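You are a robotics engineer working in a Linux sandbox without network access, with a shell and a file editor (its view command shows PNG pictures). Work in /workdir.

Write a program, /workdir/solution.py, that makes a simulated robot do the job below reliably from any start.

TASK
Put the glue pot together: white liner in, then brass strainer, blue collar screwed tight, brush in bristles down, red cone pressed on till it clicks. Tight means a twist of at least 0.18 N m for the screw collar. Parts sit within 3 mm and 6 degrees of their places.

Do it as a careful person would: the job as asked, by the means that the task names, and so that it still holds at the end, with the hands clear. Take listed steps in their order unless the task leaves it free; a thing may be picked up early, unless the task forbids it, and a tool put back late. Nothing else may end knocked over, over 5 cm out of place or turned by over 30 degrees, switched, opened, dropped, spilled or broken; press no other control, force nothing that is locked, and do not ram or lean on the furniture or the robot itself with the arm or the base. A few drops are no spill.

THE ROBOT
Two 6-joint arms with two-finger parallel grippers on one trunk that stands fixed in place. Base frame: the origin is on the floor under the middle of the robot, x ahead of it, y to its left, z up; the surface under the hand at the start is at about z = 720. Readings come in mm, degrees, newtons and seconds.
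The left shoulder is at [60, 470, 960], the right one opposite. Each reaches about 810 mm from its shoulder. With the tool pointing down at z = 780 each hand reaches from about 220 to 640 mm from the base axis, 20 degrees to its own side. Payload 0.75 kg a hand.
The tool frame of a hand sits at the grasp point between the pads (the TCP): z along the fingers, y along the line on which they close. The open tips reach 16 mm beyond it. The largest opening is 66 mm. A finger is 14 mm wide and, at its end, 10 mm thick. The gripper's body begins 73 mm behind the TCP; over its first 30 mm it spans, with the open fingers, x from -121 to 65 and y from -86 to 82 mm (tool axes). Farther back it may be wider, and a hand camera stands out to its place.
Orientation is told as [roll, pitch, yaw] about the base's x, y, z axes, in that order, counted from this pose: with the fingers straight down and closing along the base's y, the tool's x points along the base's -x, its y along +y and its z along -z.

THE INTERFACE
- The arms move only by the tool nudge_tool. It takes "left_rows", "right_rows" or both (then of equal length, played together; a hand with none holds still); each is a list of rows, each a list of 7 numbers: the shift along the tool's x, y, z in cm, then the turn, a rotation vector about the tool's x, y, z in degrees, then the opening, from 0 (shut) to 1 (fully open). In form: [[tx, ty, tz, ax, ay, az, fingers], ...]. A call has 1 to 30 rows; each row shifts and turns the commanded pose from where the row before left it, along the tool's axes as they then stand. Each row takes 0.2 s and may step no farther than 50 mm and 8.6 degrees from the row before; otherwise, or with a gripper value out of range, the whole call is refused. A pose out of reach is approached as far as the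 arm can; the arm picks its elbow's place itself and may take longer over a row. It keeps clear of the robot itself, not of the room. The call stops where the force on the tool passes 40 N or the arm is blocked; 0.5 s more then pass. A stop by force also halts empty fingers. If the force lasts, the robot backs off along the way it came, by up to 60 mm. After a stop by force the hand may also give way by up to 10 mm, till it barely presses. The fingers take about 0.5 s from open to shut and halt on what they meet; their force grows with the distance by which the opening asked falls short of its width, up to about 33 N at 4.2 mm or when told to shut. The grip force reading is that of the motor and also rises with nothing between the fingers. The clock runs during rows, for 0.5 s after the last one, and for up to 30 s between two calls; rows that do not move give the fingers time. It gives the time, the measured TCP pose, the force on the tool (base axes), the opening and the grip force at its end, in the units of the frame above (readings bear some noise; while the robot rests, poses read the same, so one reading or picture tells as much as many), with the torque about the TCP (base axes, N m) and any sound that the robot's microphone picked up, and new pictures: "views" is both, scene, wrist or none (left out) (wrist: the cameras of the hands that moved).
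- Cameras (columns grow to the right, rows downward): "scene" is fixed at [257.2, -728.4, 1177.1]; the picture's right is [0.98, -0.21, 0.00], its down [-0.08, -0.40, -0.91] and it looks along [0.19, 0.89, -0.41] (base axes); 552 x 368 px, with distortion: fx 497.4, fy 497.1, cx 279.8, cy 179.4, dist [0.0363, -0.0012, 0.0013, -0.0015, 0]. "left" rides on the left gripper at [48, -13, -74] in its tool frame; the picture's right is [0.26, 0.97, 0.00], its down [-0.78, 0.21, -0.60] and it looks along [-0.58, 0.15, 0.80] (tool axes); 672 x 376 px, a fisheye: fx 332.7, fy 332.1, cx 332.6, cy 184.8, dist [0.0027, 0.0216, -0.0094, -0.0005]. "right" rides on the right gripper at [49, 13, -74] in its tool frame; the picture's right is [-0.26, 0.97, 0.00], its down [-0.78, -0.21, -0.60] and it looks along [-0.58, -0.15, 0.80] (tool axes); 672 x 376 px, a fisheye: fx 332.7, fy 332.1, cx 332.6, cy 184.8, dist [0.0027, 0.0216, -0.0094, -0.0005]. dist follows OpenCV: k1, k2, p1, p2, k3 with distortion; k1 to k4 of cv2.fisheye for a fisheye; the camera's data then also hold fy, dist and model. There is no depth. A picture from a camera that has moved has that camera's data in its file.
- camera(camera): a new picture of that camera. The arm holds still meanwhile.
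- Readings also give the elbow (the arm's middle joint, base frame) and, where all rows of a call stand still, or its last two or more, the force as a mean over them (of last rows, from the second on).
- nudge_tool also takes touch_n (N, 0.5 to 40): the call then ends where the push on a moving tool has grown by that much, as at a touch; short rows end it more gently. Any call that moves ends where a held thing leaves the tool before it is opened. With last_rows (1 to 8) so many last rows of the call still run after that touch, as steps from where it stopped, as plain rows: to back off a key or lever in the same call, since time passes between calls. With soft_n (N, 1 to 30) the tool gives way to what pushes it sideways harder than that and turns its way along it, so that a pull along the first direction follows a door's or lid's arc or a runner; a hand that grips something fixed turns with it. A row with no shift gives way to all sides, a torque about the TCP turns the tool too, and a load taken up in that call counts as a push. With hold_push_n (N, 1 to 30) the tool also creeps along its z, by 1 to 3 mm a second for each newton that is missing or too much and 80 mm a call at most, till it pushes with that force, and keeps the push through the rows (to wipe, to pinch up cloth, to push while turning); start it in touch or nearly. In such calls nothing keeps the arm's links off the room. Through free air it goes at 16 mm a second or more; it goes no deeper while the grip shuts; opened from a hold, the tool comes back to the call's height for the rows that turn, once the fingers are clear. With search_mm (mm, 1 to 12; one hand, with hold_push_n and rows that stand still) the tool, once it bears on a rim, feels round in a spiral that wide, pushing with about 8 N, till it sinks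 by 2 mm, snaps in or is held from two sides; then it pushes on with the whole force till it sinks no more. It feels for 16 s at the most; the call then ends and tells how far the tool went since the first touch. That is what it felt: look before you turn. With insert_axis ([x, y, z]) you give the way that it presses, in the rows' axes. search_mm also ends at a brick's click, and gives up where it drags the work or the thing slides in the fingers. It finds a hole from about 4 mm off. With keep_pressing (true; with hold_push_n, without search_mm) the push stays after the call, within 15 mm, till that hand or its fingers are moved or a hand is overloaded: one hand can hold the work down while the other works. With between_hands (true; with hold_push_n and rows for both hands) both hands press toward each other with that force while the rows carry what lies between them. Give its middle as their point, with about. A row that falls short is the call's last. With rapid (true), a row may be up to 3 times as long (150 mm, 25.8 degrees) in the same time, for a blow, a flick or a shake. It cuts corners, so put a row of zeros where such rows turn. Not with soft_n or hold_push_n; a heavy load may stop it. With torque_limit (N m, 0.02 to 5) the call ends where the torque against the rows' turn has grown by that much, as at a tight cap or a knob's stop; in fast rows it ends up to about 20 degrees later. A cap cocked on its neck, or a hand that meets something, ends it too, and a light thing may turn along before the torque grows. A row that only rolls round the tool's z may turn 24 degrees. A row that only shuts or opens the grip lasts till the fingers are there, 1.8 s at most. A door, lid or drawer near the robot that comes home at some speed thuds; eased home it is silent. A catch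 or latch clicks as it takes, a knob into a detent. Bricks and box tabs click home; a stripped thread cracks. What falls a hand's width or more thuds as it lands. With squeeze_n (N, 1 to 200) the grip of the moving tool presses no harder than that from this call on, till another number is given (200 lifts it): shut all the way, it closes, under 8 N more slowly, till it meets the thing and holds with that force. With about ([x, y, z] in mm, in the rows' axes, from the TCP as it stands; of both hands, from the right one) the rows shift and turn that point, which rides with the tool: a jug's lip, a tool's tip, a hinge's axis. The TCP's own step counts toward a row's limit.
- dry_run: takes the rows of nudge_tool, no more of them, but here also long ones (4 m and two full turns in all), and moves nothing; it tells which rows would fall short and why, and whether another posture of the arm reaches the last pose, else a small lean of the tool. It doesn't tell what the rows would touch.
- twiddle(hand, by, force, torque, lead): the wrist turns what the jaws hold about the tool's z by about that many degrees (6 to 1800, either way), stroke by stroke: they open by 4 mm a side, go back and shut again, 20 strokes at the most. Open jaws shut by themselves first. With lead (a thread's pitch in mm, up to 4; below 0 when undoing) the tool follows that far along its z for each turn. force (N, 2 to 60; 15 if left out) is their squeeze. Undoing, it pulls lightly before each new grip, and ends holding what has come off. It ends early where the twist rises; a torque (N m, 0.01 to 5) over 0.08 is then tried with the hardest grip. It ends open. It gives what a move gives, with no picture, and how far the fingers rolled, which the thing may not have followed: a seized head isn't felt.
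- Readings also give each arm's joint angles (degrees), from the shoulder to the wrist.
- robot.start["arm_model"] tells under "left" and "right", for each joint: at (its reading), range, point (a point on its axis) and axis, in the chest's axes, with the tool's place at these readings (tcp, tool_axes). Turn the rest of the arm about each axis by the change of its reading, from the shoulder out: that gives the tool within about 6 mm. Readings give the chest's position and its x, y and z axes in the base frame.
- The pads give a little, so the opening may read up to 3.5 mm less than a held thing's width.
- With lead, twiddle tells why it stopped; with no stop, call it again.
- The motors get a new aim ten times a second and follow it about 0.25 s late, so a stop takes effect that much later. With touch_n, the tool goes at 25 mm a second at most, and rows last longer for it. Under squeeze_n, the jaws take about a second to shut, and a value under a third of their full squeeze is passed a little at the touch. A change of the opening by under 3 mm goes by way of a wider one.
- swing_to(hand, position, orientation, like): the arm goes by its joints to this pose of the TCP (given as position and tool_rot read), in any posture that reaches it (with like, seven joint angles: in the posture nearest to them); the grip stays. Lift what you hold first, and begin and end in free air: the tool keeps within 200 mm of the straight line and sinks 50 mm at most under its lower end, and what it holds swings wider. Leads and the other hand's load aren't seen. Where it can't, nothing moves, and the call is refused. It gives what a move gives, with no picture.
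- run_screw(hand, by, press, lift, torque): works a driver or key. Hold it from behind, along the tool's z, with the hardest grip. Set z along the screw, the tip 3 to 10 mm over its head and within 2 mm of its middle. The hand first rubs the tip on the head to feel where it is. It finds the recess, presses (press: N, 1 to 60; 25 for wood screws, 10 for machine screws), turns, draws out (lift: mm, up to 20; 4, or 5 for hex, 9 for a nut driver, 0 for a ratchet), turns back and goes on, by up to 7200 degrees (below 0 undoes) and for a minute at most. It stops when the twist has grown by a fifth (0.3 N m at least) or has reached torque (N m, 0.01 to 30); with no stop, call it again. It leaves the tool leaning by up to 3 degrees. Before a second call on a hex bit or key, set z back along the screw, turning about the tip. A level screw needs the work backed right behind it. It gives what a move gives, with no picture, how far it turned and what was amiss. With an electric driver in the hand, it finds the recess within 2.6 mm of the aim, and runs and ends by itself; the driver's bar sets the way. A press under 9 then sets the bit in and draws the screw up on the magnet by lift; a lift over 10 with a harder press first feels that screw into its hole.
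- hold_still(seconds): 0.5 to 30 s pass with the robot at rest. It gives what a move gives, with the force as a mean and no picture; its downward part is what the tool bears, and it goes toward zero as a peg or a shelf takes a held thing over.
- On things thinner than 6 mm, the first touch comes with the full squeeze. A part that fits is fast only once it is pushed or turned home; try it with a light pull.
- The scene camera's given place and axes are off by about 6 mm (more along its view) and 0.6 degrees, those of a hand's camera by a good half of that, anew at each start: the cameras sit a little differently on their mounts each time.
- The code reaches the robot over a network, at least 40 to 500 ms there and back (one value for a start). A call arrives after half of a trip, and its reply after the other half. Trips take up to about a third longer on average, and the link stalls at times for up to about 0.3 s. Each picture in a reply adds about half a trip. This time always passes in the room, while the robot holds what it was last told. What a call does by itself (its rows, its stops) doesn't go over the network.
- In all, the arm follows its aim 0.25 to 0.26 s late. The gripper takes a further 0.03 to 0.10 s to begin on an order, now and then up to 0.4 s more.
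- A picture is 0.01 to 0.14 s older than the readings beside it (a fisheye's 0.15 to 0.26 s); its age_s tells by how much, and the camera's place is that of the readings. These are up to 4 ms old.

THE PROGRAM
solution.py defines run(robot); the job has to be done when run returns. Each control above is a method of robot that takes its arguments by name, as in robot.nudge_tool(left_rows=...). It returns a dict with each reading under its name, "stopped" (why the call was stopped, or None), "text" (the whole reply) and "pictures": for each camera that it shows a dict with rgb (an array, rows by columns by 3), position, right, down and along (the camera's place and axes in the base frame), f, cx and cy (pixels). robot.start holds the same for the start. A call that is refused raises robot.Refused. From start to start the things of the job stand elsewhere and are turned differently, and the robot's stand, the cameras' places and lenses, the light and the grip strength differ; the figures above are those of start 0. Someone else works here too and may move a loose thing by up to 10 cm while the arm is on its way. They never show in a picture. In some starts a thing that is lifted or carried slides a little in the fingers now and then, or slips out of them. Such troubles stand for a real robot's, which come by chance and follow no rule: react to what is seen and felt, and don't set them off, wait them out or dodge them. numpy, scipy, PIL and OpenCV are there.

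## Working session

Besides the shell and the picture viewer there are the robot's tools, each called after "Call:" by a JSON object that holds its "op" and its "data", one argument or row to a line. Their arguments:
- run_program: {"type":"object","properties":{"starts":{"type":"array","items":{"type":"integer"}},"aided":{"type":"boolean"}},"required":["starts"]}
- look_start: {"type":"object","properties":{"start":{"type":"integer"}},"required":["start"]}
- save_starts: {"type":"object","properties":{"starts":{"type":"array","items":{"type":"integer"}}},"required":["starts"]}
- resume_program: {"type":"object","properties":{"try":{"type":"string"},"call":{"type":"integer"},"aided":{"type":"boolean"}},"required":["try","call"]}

Start 0 reads:
time: 0.0
left_position: [336.9, 110.0, 1022.3]
left_tool_rot: [0.7, 0.4, -0.1]
left_wrist_force: [0.1, -0.2, 0.2]
left_wrist_torque: [0.01, 0.02, 0.05]
left_opening: 65.9
left_finger_force: 0.1
left_joint angles: [52.5, 19.7, 0.0, 70.4, -0.1, 90.7, 52.4]
left_elbow: [154.8, 344.2, 1219.7]
right_position: [364.8, -205.0, 1023.0]
right_tool_rot: [-0.4, 0.5, 0.0]
right_wrist_force: [-0.1, -0.4, 0.3]
right_wrist_torque: [-0.02, 0.02, 0.01]
right_opening: 65.9
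right_finger_force: 0.0
right_joint angles: [41.0, 9.3, 0.0, 85.3, 0.1, 86.1, 40.9]
right_elbow: [138.8, -399.9, 1248.3]
chest position: [0.1, 0.2, 960.1]
chest axes: [[1.0, -0.0002, 0.0], [0.0002, 1.0, 0.0], [0.0, 0.0, 1.0]]
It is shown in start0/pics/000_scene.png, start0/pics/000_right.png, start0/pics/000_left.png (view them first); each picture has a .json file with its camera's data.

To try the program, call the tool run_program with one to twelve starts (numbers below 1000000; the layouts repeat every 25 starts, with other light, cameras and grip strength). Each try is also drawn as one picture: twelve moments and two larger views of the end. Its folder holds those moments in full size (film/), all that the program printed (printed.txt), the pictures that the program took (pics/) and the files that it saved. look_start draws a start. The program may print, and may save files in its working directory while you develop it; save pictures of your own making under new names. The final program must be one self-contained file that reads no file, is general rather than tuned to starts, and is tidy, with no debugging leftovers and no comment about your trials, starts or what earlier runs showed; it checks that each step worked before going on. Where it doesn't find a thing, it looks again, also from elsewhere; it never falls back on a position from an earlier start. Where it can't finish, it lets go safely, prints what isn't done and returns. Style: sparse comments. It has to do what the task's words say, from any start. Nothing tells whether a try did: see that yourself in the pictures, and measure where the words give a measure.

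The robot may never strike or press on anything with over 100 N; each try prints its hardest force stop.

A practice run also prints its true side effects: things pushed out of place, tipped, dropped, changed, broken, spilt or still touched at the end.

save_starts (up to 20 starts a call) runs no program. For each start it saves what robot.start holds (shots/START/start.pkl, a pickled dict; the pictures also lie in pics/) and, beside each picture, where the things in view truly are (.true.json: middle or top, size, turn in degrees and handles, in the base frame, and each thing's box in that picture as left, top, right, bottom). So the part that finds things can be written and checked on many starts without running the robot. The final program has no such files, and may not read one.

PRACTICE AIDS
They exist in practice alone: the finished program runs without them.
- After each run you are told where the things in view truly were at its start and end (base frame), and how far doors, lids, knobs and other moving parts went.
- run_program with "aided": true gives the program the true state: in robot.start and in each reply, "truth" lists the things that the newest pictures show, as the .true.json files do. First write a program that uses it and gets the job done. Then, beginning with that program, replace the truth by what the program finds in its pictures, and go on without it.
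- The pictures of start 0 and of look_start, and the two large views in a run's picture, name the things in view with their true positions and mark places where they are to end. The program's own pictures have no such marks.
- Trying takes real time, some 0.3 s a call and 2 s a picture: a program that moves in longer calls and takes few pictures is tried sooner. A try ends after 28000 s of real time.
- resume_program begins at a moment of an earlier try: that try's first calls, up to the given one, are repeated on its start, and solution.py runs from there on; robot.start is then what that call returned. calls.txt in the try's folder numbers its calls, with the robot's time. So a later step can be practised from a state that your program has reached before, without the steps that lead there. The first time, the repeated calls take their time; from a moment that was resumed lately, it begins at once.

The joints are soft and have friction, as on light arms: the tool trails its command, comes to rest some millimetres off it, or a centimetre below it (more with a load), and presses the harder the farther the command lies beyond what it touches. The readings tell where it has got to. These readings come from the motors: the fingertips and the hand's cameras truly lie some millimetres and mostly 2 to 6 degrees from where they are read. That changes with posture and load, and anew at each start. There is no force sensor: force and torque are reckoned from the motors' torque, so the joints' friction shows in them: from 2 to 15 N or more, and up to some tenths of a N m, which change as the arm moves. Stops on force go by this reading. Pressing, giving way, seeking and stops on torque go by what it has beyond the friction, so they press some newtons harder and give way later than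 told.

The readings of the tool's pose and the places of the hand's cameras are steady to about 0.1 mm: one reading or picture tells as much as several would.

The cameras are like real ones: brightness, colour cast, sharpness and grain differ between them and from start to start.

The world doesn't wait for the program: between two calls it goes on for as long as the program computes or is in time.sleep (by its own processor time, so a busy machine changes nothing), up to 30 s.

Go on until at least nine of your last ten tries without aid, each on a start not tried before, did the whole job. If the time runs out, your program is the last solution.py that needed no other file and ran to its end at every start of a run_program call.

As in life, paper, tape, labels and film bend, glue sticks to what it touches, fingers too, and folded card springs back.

```bash
cd /workdir; ls -laR . | head -60; for f in start0/pics/*.json; do echo $f; cat $f; echo; done; nproc; free -g; python3 -V
```

```text
.:
total 16
drwxr-xr-x  4 agent agent 4096 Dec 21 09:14 .
drwxr-xr-x 22 root  root  4096 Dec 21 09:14 ..
drwxr-xr-x  2 agent agent 4096 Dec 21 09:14 pics
drwxr-xr-x  3 agent agent 4096 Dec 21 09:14 start0

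./pics:
total 8
drwxr-xr-x 2 agent agent 4096 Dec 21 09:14 .
drwxr-xr-x 4 agent agent 4096 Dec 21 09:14 ..

./start0:
total 12
drwxr-xr-x 3 agent agent 4096 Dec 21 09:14 .
drwxr-xr-x 4 agent agent 4096 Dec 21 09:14 ..
drwxr-xr-x 2 agent agent 4096 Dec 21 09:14 pics

./start0/pics:
total 932
drwxr-xr-x 2 agent agent   4096 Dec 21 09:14 .
drwxr-xr-x 3 agent agent   4096 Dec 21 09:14 ..
-rw-r--r-- 1 agent agent    271 Jan  1  1970 000_left.json
-rw-r--r-- 1 agent agent 314580 Jan  1  1970 000_left.png
-rw-r--r-- 1 agent agent    276 Jan  1  1970 000_right.json
-rw-r--r-- 1 agent agent 351768 Jan  1  1970 000_right.png
-rw-r--r-- 1 agent agent    275 Jan  1  1970 000_scene.json
-rw-r--r-- 1 agent agent 265066 Jan  1  1970 000_scene.png
start0/pics/000_left.json
{"position": [289.6, 96.6, 1097.2], "right": [-0.2542, 0.9671, 0.0132], "down": [0.7809, 0.1971, 0.5928], "along": [0.5706, 0.1609, -0.8052], "f": 332.7, "cx": 332.6, "cy": 184.8, "fy": 332.1, "dist": [0.0027, 0.0216, -0.0094, -0.0005], "model": "fisheye", "age_s": 0.16}
start0/pics/000_right.json
{"position": [317.5, -192.0, 1097.3], "right": [0.2559, 0.9666, -0.0087], "down": [0.7805, -0.2013, 0.5918], "along": [0.5703, -0.1582, -0.8061], "f": 332.7, "cx": 332.6, "cy": 184.8, "fy": 332.1, "dist": [0.0027, 0.0216, -0.0094, -0.0005], "model": "fisheye", "age_s": 0.159}
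start0/pics/000_scene.json
{"position": [257.2, -728.4, 1177.1], "right": [0.9787, -0.2051, 0.0], "down": [-0.0845, -0.4032, -0.9112], "along": [0.1869, 0.8918, -0.412], "f": 497.4, "cx": 279.8, "cy": 179.4, "fy": 497.1, "dist": [0.0363, -0.0012, 0.0013, -0.0015, 0], "model": "radial", "age_s": 0.101}
2
               total        used        free      shared  buff/cache   available
Mem:               3           0           3           0           0           3
Swap:              0           0           0
Python 3.13.15
```

View /workdir/start0/pics/000_scene.png

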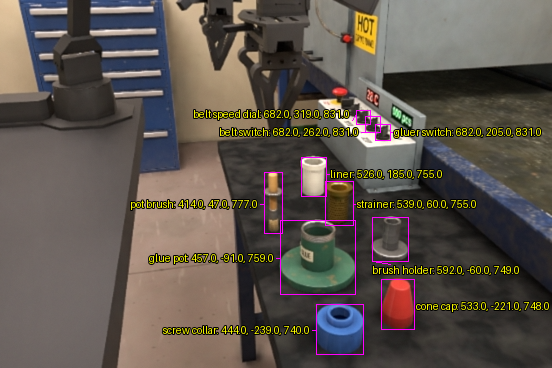

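View /workdir/start0/pics/000_right.png

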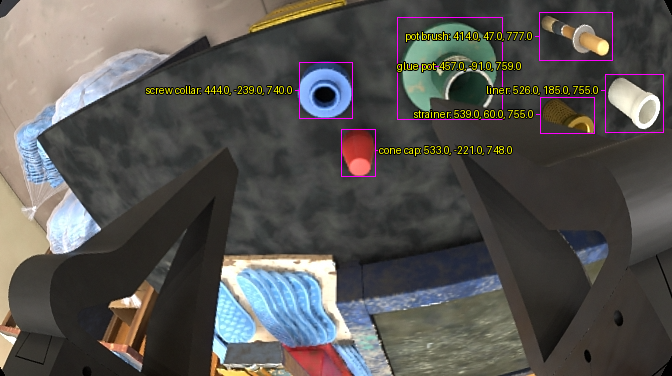

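View /workdir/start0/pics/000_left.png

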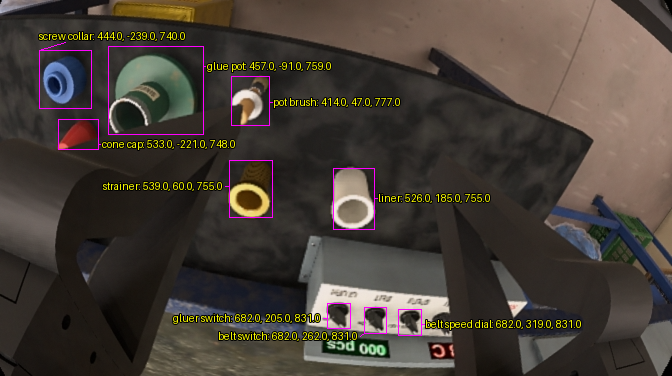

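Call:
{"op": "save_starts", "data": {
  "starts": [0,1,2,3,4,5,6,7,8,9,10,11,12]
}}

```text
shots/0: start.pkl, pics/000_scene.true.json, pics/000_right.true.json, pics/000_left.true.json
shots/1: start.pkl, pics/000_scene.true.json, pics/000_right.true.json, pics/000_left.true.json
shots/2: start.pkl, pics/000_scene.true.json, pics/000_right.true.json, pics/000_left.true.json
shots/3: start.pkl, pics/000_scene.true.json, pics/000_right.true.json, pics/000_left.true.json
shots/4: start.pkl, pics/000_scene.true.json, pics/000_right.true.json, pics/000_left.true.json
shots/5: start.pkl, pics/000_scene.true.json, pics/000_right.true.json, pics/000_left.true.json
shots/6: start.pkl, pics/000_scene.true.json, pics/000_right.true.json, pics/000_left.true.json
shots/7: start.pkl, pics/000_scene.true.json, pics/000_right.true.json, pics/000_left.true.json
shots/8: start.pkl, pics/000_scene.true.json, pics/000_right.true.json, pics/000_left.true.json
shots/9: start.pkl, pics/000_scene.true.json, pics/000_right.true.json, pics/000_left.true.json
shots/10: start.pkl, pics/000_scene.true.json, pics/000_right.true.json, pics/000_left.true.json
shots/11: start.pkl, pics/000_scene.true.json, pics/000_right.true.json, pics/000_left.true.json
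shots/12: start.pkl, pics/000_scene.true.json, pics/000_right.true.json, pics/000_left.true.json
```

Call:
{"op": "look_start", "data": {
  "start": 1
}}

```text
time: 0.0
left_position: [393.7, 266.2, 986.2]
left_tool_rot: [0.4, 0.6, -0.1]
left_wrist_force: [-0.3, -0.4, 0.3]
left_wrist_torque: [0.01, 0.05, 0.01]
left_opening: 65.9
left_finger_force: 0.2
left_joint angles: [31.4, 7.9, 0.0, 94.2, 0.0, 78.6, 31.3]
left_elbow: [148.2, 415.9, 1247.3]
right_position: [336.2, -110.1, 1003.9]
right_tool_rot: [-0.7, 0.4, 0.0]
right_wrist_force: [-0.1, 0.6, -0.1]
right_wrist_torque: [0.01, 0.0, 0.01]
right_opening: 66.1
right_finger_force: 0.1
right_joint angles: [52.5, 19.7, 0.0, 73.9, -0.1, 87.2, 52.4]
right_elbow: [155.6, -344.0, 1224.6]
chest position: [-0.1, 0.2, 959.9]
chest axes: [[1.0, -0.0002, 0.0], [0.0002, 1.0, 0.0], [0.0, 0.0, 1.0]]
pictures: runs/002_start1/pics/000_scene.png, runs/002_start1/pics/000_right.png, runs/002_start1/pics/000_left.png
```

Call:
{"op": "save_starts", "data": {
  "starts": [13,14,15,16,17,18,19,20,21,22,23,24]
}}

```text
shots/13: start.pkl, pics/000_scene.true.json, pics/000_right.true.json, pics/000_left.true.json
shots/14: start.pkl, pics/000_scene.true.json, pics/000_right.true.json, pics/000_left.true.json
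shots/15: start.pkl, pics/000_scene.true.json, pics/000_right.true.json, pics/000_left.true.json
shots/16: start.pkl, pics/000_scene.true.json, pics/000_right.true.json, pics/000_left.true.json
shots/17: start.pkl, pics/000_scene.true.json, pics/000_right.true.json, pics/000_left.true.json
shots/18: start.pkl, pics/000_scene.true.json, pics/000_right.true.json, pics/000_left.true.json
shots/19: start.pkl, pics/000_scene.true.json, pics/000_right.true.json, pics/000_left.true.json
shots/20: start.pkl, pics/000_scene.true.json, pics/000_right.true.json, pics/000_left.true.json
shots/21: start.pkl, pics/000_scene.true.json, pics/000_right.true.json, pics/000_left.true.json
shots/22: start.pkl, pics/000_scene.true.json, pics/000_right.true.json, pics/000_left.true.json
shots/23: start.pkl, pics/000_scene.true.json, pics/000_right.true.json, pics/000_left.true.json
shots/24: start.pkl, pics/000_scene.true.json, pics/000_right.true.json, pics/000_left.true.json
```

```bash
cd /workdir; ls -R shots/0; cat shots/0/pics/000_scene.true.json; python3 -c "
import pickle
d=pickle.load(open('shots/0/start.pkl','rb'))
for k,v in d.items():
    if k=='pictures':
        for c,p in v.items(): print(c,{a:(b if a!='rgb' else b.shape) for a,b in p.items()})
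    else: print(k,repr(v))
"; pip list 2>/dev/null
```

```text
shots/0:
pics
start.pkl

shots/0/pics:
000_left.json
000_left.png
000_left.true.json
000_right.json
000_right.png
000_right.true.json
000_scene.json
000_scene.png
000_scene.true.json
{"time_s": 0.0, "things": [{"name": "glue pot", "centre": [457.0, -91.0, 759.0], "size": [118.0, 118.0, 78.0], "yaw": -86.0, "tilt": 0, "foot_top_z": [720.0, 798.0], "box": [280, 220, 355, 294]}, {"name": "liner", "centre": [526.0, 185.0, 755.0], "size": [51.0, 51.0, 71.0], "yaw": -6.0, "tilt": 0, "foot_top_z": [720.0, 791.0], "box": [301, 157, 326, 196]}, {"name": "strainer", "centre": [539.0, 60.0, 755.0], "size": [50.0, 50.0, 70.0], "yaw": -27.0, "tilt": 0, "foot_top_z": [720.0, 790.0], "box": [325, 181, 353, 225]}, {"name": "pot brush", "centre": [414.0, 47.0, 777.0], "size": [31.0, 31.0, 114.0], "yaw": 87.0, "tilt": 0, "foot_top_z": [720.0, 834.0], "box": [264, 172, 282, 233]}, {"name": "screw collar", "centre": [444.0, -239.0, 740.0], "size": [59.0, 59.0, 40.0], "yaw": 71.0, "tilt": 0, "foot_top_z": [720.0, 760.0], "box": [316, 304, 363, 354]}, {"name": "cone cap", "centre": [533.0, -221.0, 748.0], "size": [42.0, 42.0, 57.0], "yaw": 46.0, "tilt": 0, "foot_top_z": [720.0, 777.0], "box": [381, 279, 414, 329]}, {"name": "brush holder", "centre": [592.0, -60.0, 749.0], "size": [60.0, 60.0, 58.0], "yaw": -90.0, "tilt": 0, "foot_top_z": [720.0, 778.0], "box": [372, 217, 408, 261]}, {"name": "gluer switch", "centre": [682.0, 205.0, 831.0], "handles": [[682.0, 205.0, 838.0]], "moves": "turns", "axis": [0.0, 0.0, -1.0], "pivot": [682.0, 205.0, 820.0], "now": -45.0, "shut_open": [-45.0, 45.0], "box": [375, 124, 390, 140]}, {"name": "belt switch", "centre": [682.0, 262.0, 831.0], "handles": [[682.0, 262.0, 838.0]], "moves": "turns",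 "axis": [0.0, 0.0, -1.0], "pivot": [682.0, 262.0, 820.0], "now": -45.0, "shut_open": [-45.0, 45.0], "box": [365, 116, 380, 132]}, {"name": "belt speed dial", "centre": [682.0, 319.0, 831.0], "handles": [[682.0, 319.0, 838.0]], "moves": "turns", "axis": [0.0, 0.0, -1.0], "pivot": [682.0, 319.0, 820.0], "now": -45.0, "shut_open": [-45.0, 45.0], "box": [356, 110, 370, 124]}]}stopped None
text 'time: 0.0\nleft_position: [336.9, 110.0, 1022.3]\nleft_tool_rot: [0.7, 0.4, -0.1]\nleft_wrist_force: [0.1, -0.2, 0.2]\nleft_wrist_torque: [0.01, 0.02, 0.05]\nleft_opening: 65.9\nleft_finger_force: 0.1\nleft_joint angles: [52.5, 19.7, 0.0, 70.4, -0.1, 90.7, 52.4]\nleft_elbow: [154.8, 344.2, 1219.7]\nright_position: [364.8, -205.0, 1023.0]\nright_tool_rot: [-0.4, 0.5, 0.0]\nright_wrist_force: [-0.1, -0.4, 0.3]\nright_wrist_torque: [-0.02, 0.02, 0.01]\nright_opening: 65.9\nright_finger_force: 0.0\nright_joint angles: [41.0, 9.3, 0.0, 85.3, 0.1, 86.1, 40.9]\nright_elbow: [138.8, -399.9, 1248.3]\nchest position: [0.1, 0.2, 960.1]\nchest axes: [[1.0, -0.0002, 0.0], [0.0002, 1.0, 0.0], [0.0, 0.0, 1.0]]'
time 0.0
left_position [336.9, 110.0, 1022.3]
left_tool_rot [0.7, 0.4, -0.1]
left_wrist_force [0.1, -0.2, 0.2]
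left_wrist_torque [0.01, 0.02, 0.05]
left_opening 65.9
left_finger_force 0.1
left_joint angles [52.5, 19.7, 0.0, 70.4, -0.1, 90.7, 52.4]
left_elbow [154.8, 344.2, 1219.7]
right_position [364.8, -205.0, 1023.0]
right_tool_rot [-0.4, 0.5, 0.0]
right_wrist_force [-0.1, -0.4, 0.3]
right_wrist_torque [-0.02, 0.02, 0.01]
right_opening 65.9
right_finger_force 0.0
right_joint angles [41.0, 9.3, 0.0, 85.3, 0.1, 86.1, 40.9]
right_elbow [138.8, -399.9, 1248.3]
chest position [0.1, 0.2, 960.1]
chest axes [[1.0, -0.0002, 0.0], [0.0002, 1.0, 0.0], [0.0, 0.0, 1.0]]
scene {'position': array([ 257.2, -728.4, 1177.1]), 'right': array([ 0.9787, -0.2051,  0.    ]), 'down': array([-0.0845, -0.4032, -0.9112]), 'along': array([ 0.1869,  0.8918, -0.412 ]), 'f': 497.4, 'cx': 279.8, 'cy': 179.4, 'fy': 497.1, 'dist': array([ 0.0363, -0.0012,  0.0013, -0.0015,  0.    ]), 'model': 'radial', 'age_s': 0.101, 'rgb': (368, 552, 3)}
right {'position': array([ 317.5, -192. , 1097.3]), 'right': array([ 0.2559,  0.9666, -0.0087]), 'down': array([ 0.7805, -0.2013,  0.5918]), 'along': array([ 0.5703, -0.1582, -0.8061]), 'f': 332.7, 'cx': 332.6, 'cy': 184.8, 'fy': 332.1, 'dist': array([ 0.0027,  0.0216, -0.0094, -0.0005]), 'model': 'fisheye', 'age_s': 0.159, 'rgb': (376, 672, 3)}
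left {'position': array([ 289.6,   96.6, 1097.2]), 'right': array([-0.2542,  0.9671,  0.0132]), 'down': array([0.7809, 0.1971, 0.5928]), 'along': array([ 0.5706,  0.1609, -0.8052]), 'f': 332.7, 'cx': 332.6, 'cy': 184.8, 'fy': 332.1, 'dist': array([ 0.0027,  0.0216, -0.0094, -0.0005]), 'model': 'fisheye', 'age_s': 0.16, 'rgb': (376, 672, 3)}
arm_model {'left': {'at': [52.47, 19.66, 0.0, 70.44, -0.06, 90.74, 52.37], 'range': [[-175.0, 175.0], [-104.0, 70.0], [0.0, 0.0], [2.0, 178.0], [-175.0, 175.0], [-105.0, 126.0], [-175.0, 175.0]], 'point': [[60.0, 470.0, -48.1], [60.0, 470.0, 0.0], [60.0, 470.0, 0.0], [155.7, 345.5, 262.5], [277.5, 186.9, 262.2], [338.4, 107.6, 262.0], [337.6, 108.9, 157.3]], 'axis': [[0.0, 0.0, -1.0], [0.793, 0.6092, 0.0], [0.0, 0.0, 0.0], [0.793, 0.6092, 0.0], [-0.6092, 0.793, 0.0016], [0.793, 0.6092, 0.001], [0.0081, -0.0122, 0.9999]], 'slides': [False, False, False, False, False, False, False], 'tcp': [336.9, 110.0, 62.3], 'tool_axes': [[-1.0, 0.0007, 0.0073], [0.0008, 0.9999, 0.0121], [-0.0073, 0.0122, -0.9999]]}, 'right': {'at': [41.01, 9.26, 0.0, 85.26, 0.05, 86.09, 40.91], 'range': [[-175.0, 175.0], [-104.0, 70.0], [0.0, 0.0], [2.0, 178.0], [-175.0, 175.0], [-105.0, 126.0], [-175.0, 175.0]], 'point': [[60.0, -470.0, -48.0], [60.0, -470.0, 0.0], [60.0, -470.0, 0.0], [140.8, -399.8, 286.5], [291.2, -268.9, 270.8], [366.5, -203.5, 262.9], [365.5, -204.2, 158.1]], 'axis': [[0.0, 0.0, 1.0], [-0.6562, 0.7546, 0.0], [0.0, 0.0, 0.0], [-0.6562, 0.7546, 0.0], [0.7522, 0.6542, -0.0788], [-0.6561, 0.7546, 0.0009], [-0.0086, -0.0063, -0.9999]], 'slides': [False, False, False, False, False, False, False], 'tcp': [364.8, -204.8, 63.1], 'tool_axes': [[-1.0, -0.0009, 0.0079], [-0.0009, 1.0, -0.0063], [-0.0079, -0.0063, -1.0]]}}
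```

View /workdir/runs/002_start1/pics/000_scene.png

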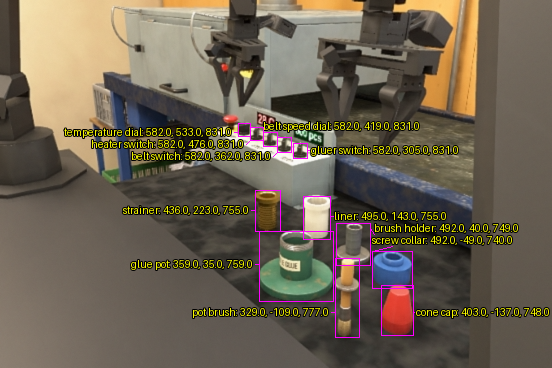

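```bash
cd /workdir; mkdir -p dev; cat > dev/mont.py <<'E'
import pickle,json,numpy as np,cv2
for cam in ['scene','left','right']:
    for part,rng in enumerate([range(0,9),range(9,18),range(18,25)]):
        ims=[]
        for s in rng:
            d=pickle.load(open(f'shots/{s}/start.pkl','rb'))
            im=d['pictures'][cam]['rgb'][:,:,::-1].copy()
            cv2.putText(im,str(s),(5,25),0,0.8,(0,255,255),2)
            ims.append(im)
        while len(ims)<9: ims.append(np.zeros_like(ims[0]))
        cv2.imwrite(f'dev/m_{cam}_{part}.png',np.vstack([np.hstack(ims[i*3:i*3+3]) for i in range(3)]))
for s in range(25):
    T={}
    for cam in ['scene','left','right']:
        for t in json.load(open(f'shots/{s}/pics/000_{cam}.true.json'))['things']:
            T[t['name']]=t
    d=pickle.load(open(f'shots/{s}/start.pkl','rb'))
    print(s,' '.join(f"{n.split()[-1]}:{[int(x) for x in T[n]['centre'][:2]]}" for n in ['glue pot','liner','strainer','pot brush','screw collar','cone cap','brush holder'] if n in T), 'z',T['glue pot']['foot_top_z'], 'sw',T.get('gluer switch',{}).get('centre'))
    print('    sizes',[T[n]['size'][::2] for n in ['glue pot','liner','strainer','pot brush','screw collar','cone cap','brush holder'] if n in T], [n for n in T if n not in ['glue pot','liner','strainer','pot brush','screw collar','cone cap','brush holder'] and 'switch' not in n and 'dial' not in n])
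E
python3 dev/mont.py; python3 -c "import cv2,scipy,numpy;print(cv2.__version__,scipy.__version__,numpy.__version__)"; which gcc g++; python3 -c "import torch" ; python3 -c "import sklearn"; python3 -c "import matplotlib"
```

```text
0 pot:[457, -91] liner:[526, 185] strainer:[539, 60] brush:[414, 47] collar:[444, -239] cap:[533, -221] holder:[592, -60] z [720.0, 798.0] sw [682.0, 205.0, 831.0]
    sizes [[118.0, 78.0], [51.0, 71.0], [50.0, 70.0], [31.0, 114.0], [59.0, 40.0], [42.0, 57.0], [60.0, 58.0]] []
1 pot:[359, 35] liner:[495, 143] strainer:[436, 223] brush:[329, -109] collar:[492, -49] cap:[403, -137] holder:[492, 40] z [720.0, 798.0] sw [582.0, 305.0, 831.0]
    sizes [[118.0, 78.0], [51.0, 71.0], [50.0, 70.0], [31.0, 114.0], [59.0, 40.0], [42.0, 57.0], [60.0, 58.0]] []
2 pot:[405, 96] liner:[423, 252] strainer:[554, 238] brush:[557, -102] collar:[464, -112] cap:[456, -12] holder:[542, 90] z [720.0, 798.0] sw [632.0, 355.0, 831.0]
    sizes [[118.0, 78.0], [51.0, 71.0], [50.0, 70.0], [31.0, 114.0], [59.0, 40.0], [42.0, 57.0], [60.0, 58.0]] []
3 pot:[439, 89] liner:[553, 174] strainer:[445, 262] brush:[545, -3] collar:[407, -29] cap:[506, -96] holder:[592, 90] z [720.0, 798.0] sw [682.0, 355.0, 831.0]
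    sizes [[118.0, 78.0], [51.0, 71.0], [50.0, 70.0], [31.0, 114.0], [59.0, 40.0], [42.0, 57.0], [60.0, 58.0]] []
4 pot:[454, 47] liner:[462, 162] strainer:[596, 161] brush:[517, -145] collar:[435, -138] cap:[585, -34] holder:[592, 40] z [720.0, 798.0] sw [682.0, 305.0, 831.0]
    sizes [[118.0, 78.0], [51.0, 71.0], [50.0, 70.0], [31.0, 114.0], [59.0, 40.0], [42.0, 57.0], [60.0, 58.0]] []
5 pot:[508, 117] liner:[341, 175] strainer:[356, -169] brush:[429, -87] collar:[341, 34] cap:[317, -47] holder:[492, -10] z [720.0, 798.0] sw [582.0, 255.0, 831.0]
    sizes [[118.0, 78.0], [51.0, 71.0], [50.0, 70.0], [31.0, 114.0], [59.0, 40.0], [42.0, 57.0], [60.0, 58.0]] []
6 pot:[403, 88] liner:[422, 307] strainer:[536, 210] brush:[553, 15] collar:[445, -53] cap:[482, -151] holder:[542, 90] z [720.0, 798.0] sw [632.0, 355.0, 831.0]
    sizes [[118.0, 78.0], [51.0, 71.0], [50.0, 70.0], [31.0, 114.0], [59.0, 40.0], [42.0, 57.0], [60.0, 58.0]] []
7 pot:[420, 196] liner:[550, 284] strainer:[471, 42] brush:[534, -60] collar:[402, -106] cap:[391, 2] holder:[542, 140] z [720.0, 798.0] sw [632.0, 405.0, 831.0]
    sizes [[118.0, 78.0], [51.0, 71.0], [50.0, 70.0], [31.0, 114.0], [59.0, 40.0], [42.0, 57.0], [60.0, 58.0]] []
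8 pot:[486, -71] liner:[488, 180] strainer:[581, 76] brush:[498, 107] collar:[502, -270] cap:[613, -89] holder:[592, -10] z [720.0, 798.0] sw [682.0, 255.0, 831.0]
    sizes [[118.0, 78.0], [51.0, 71.0], [50.0, 70.0], [31.0, 114.0], [59.0, 40.0], [42.0, 57.0], [60.0, 58.0]] []
9 pot:[504, 66] liner:[639, 135] strainer:[595, 219] brush:[471, 268] collar:[496, -144] cap:[619, -107] holder:[642, 40] z [720.0, 798.0] sw [732.0, 305.0, 831.0]
    sizes [[118.0, 78.0], [51.0, 71.0], [50.0, 70.0], [31.0, 114.0], [59.0, 40.0], [42.0, 57.0], [60.0, 58.0]] []
10 pot:[415, 55] liner:[417, 226] strainer:[521, 180] brush:[554, -132] collar:[446, -150] cap:[386, -61] holder:[542, 40] z [720.0, 798.0] sw [632.0, 305.0, 831.0]
    sizes [[118.0, 78.0], [51.0, 71.0], [50.0, 70.0], [31.0, 114.0], [59.0, 40.0], [42.0, 57.0], [60.0, 58.0]] []
11 pot:[379, -77] liner:[459, 164] strainer:[453, 51] brush:[503, -78] collar:[384, -217] cap:[506, -253] holder:[498, -56] z [720.0, 798.0] sw [632.0, 205.0, 831.0]
    sizes [[118.0, 78.0], [51.0, 71.0], [50.0, 70.0], [31.0, 114.0], [59.0, 40.0], [42.0, 57.0], [60.0, 58.0]] []
12 pot:[467, -6] liner:[481, 158] strainer:[583, 196] brush:[600, -32] collar:[472, -217] cap:[581, -179] holder:[605, 8] z [720.0, 798.0] sw [682.0, 255.0, 831.0]
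    sizes [[118.0, 78.0], [51.0, 71.0], [50.0, 70.0], [31.0, 114.0], [59.0, 40.0], [42.0, 57.0], [60.0, 58.0]] []
13 pot:[476, 47] liner:[436, 242] strainer:[584, 164] brush:[472, 155] collar:[431, -171] cap:[586, -199] holder:[592, 40] z [720.0, 798.0] sw [682.0, 305.0, 831.0]
    sizes [[118.0, 78.0], [51.0, 71.0], [50.0, 70.0], [31.0, 114.0], [59.0, 40.0], [42.0, 57.0], [60.0, 58.0]] []
14 pot:[361, 79] liner:[486, 218] strainer:[478, 133] brush:[367, 210] collar:[357, -144] cap:[436, -58] holder:[492, 40] z [720.0, 798.0] sw [582.0, 305.0, 831.0]
    sizes [[118.0, 78.0], [51.0, 71.0], [50.0, 70.0], [31.0, 114.0], [59.0, 40.0], [42.0, 57.0], [60.0, 58.0]] []
15 pot:[448, -17] liner:[590, 127] strainer:[438, 125] brush:[476, -227] collar:[417, -144] cap:[600, -196] holder:[592, -10] z [720.0, 798.0] sw None
    sizes [[118.0, 78.0], [51.0, 71.0], [50.0, 70.0], [31.0, 114.0], [59.0, 40.0], [42.0, 57.0], [60.0, 58.0]] []
16 pot:[478, 52] liner:[503, 260] strainer:[584, -108] brush:[595, 178] collar:[393, -68] cap:[518, -180] holder:[592, 40] z [720.0, 798.0] sw [682.0, 305.0, 831.0]
    sizes [[118.0, 78.0], [51.0, 71.0], [50.0, 70.0], [31.0, 114.0], [59.0, 40.0], [42.0, 57.0], [60.0, 58.0]] []
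17 pot:[404, 51] liner:[541, 160] strainer:[479, 231] brush:[483, -95] collar:[378, -185] cap:[529, -167] holder:[542, 40] z [720.0, 798.0] sw [632.0, 305.0, 831.0]
    sizes [[118.0, 78.0], [51.0, 71.0], [50.0, 70.0], [31.0, 114.0], [59.0, 40.0], [42.0, 57.0], [60.0, 58.0]] []
18 pot:[544, -97] liner:[530, 134] strainer:[410, 9] brush:[353, 90] collar:[433, 181] cap:[413, -143] holder:[542, 40] z [720.0, 798.0] sw [632.0, 305.0, 831.0]
    sizes [[118.0, 78.0], [51.0, 71.0], [50.0, 70.0], [31.0, 114.0], [59.0, 40.0], [42.0, 57.0], [60.0, 58.0]] []
19 pot:[497, -56] liner:[491, 95] strainer:[537, 187] brush:[641, -119] collar:[522, -190] cap:[630, -266] z [720.0, 798.0] sw None
    sizes [[118.0, 78.0], [51.0, 71.0], [50.0, 70.0], [31.0, 114.0], [59.0, 40.0], [42.0, 57.0]] []
20 pot:[370, 140] liner:[377, 294] strainer:[367, 379] brush:[351, -74] collar:[328, 19] cap:[498, -3] holder:[492, 140] z [720.0, 798.0] sw [582.0, 405.0, 831.0]
    sizes [[118.0, 78.0], [51.0, 71.0], [50.0, 70.0], [31.0, 114.0], [59.0, 40.0], [42.0, 57.0], [60.0, 58.0]] []
21 pot:[424, 27] liner:[481, 216] strainer:[366, 173] brush:[528, -188] collar:[395, -172] cap:[538, 95] holder:[542, -10] z [720.0, 798.0] sw [632.0, 255.0, 831.0]
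    sizes [[118.0, 78.0], [51.0, 71.0], [50.0, 70.0], [31.0, 114.0], [59.0, 40.0], [42.0, 57.0], [60.0, 58.0]] []
22 pot:[383, 62] liner:[341, 206] strainer:[469, 296] brush:[307, -46] collar:[375, -101] cap:[430, 178] holder:[492, 90] z [720.0, 798.0] sw [582.0, 355.0, 831.0]
    sizes [[118.0, 78.0], [51.0, 71.0], [50.0, 70.0], [31.0, 114.0], [59.0, 40.0], [42.0, 57.0], [60.0, 58.0]] []
23 pot:[362, -104] liner:[306, 129] strainer:[429, 44] brush:[470, -278] collar:[341, -264] cap:[473, -186] holder:[492, -60] z [720.0, 798.0] sw [582.0, 205.0, 831.0]
    sizes [[118.0, 78.0], [51.0, 71.0], [50.0, 70.0], [31.0, 114.0], [59.0, 40.0], [42.0, 57.0], [60.0, 58.0]] ['size 41 right insole']
24 pot:[465, -72] liner:[494, 154] strainer:[517, 51] brush:[590, 113] collar:[425, 54] cap:[432, -181] holder:[592, -60] z [720.0, 798.0] sw [682.0, 205.0, 831.0]
    sizes [[118.0, 78.0], [51.0, 71.0], [50.0, 70.0], [31.0, 114.0], [59.0, 40.0], [42.0, 57.0], [60.0, 58.0]] []
4.12.0 1.16.1 2.3.5which: no gcc in (/usr/local/sbin:/usr/local/bin:/usr/sbin:/usr/bin:/sbin:/bin)
which: no g++ in (/usr/local/sbin:/usr/local/bin:/usr/sbin:/usr/bin:/sbin:/bin)
Traceback (most recent call last):
  File "<string>", line 1, in <module>
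    import torch
ModuleNotFoundError: No module named 'torch'
Traceback (most recent call last):
  File "<string>", line 1, in <module>
    import sklearn
ModuleNotFoundError: No module named 'sklearn'
Traceback (most recent call last):
  File "<string>", line 1, in <module>
    import matplotlib
ModuleNotFoundError: No module named 'matplotlib'
```

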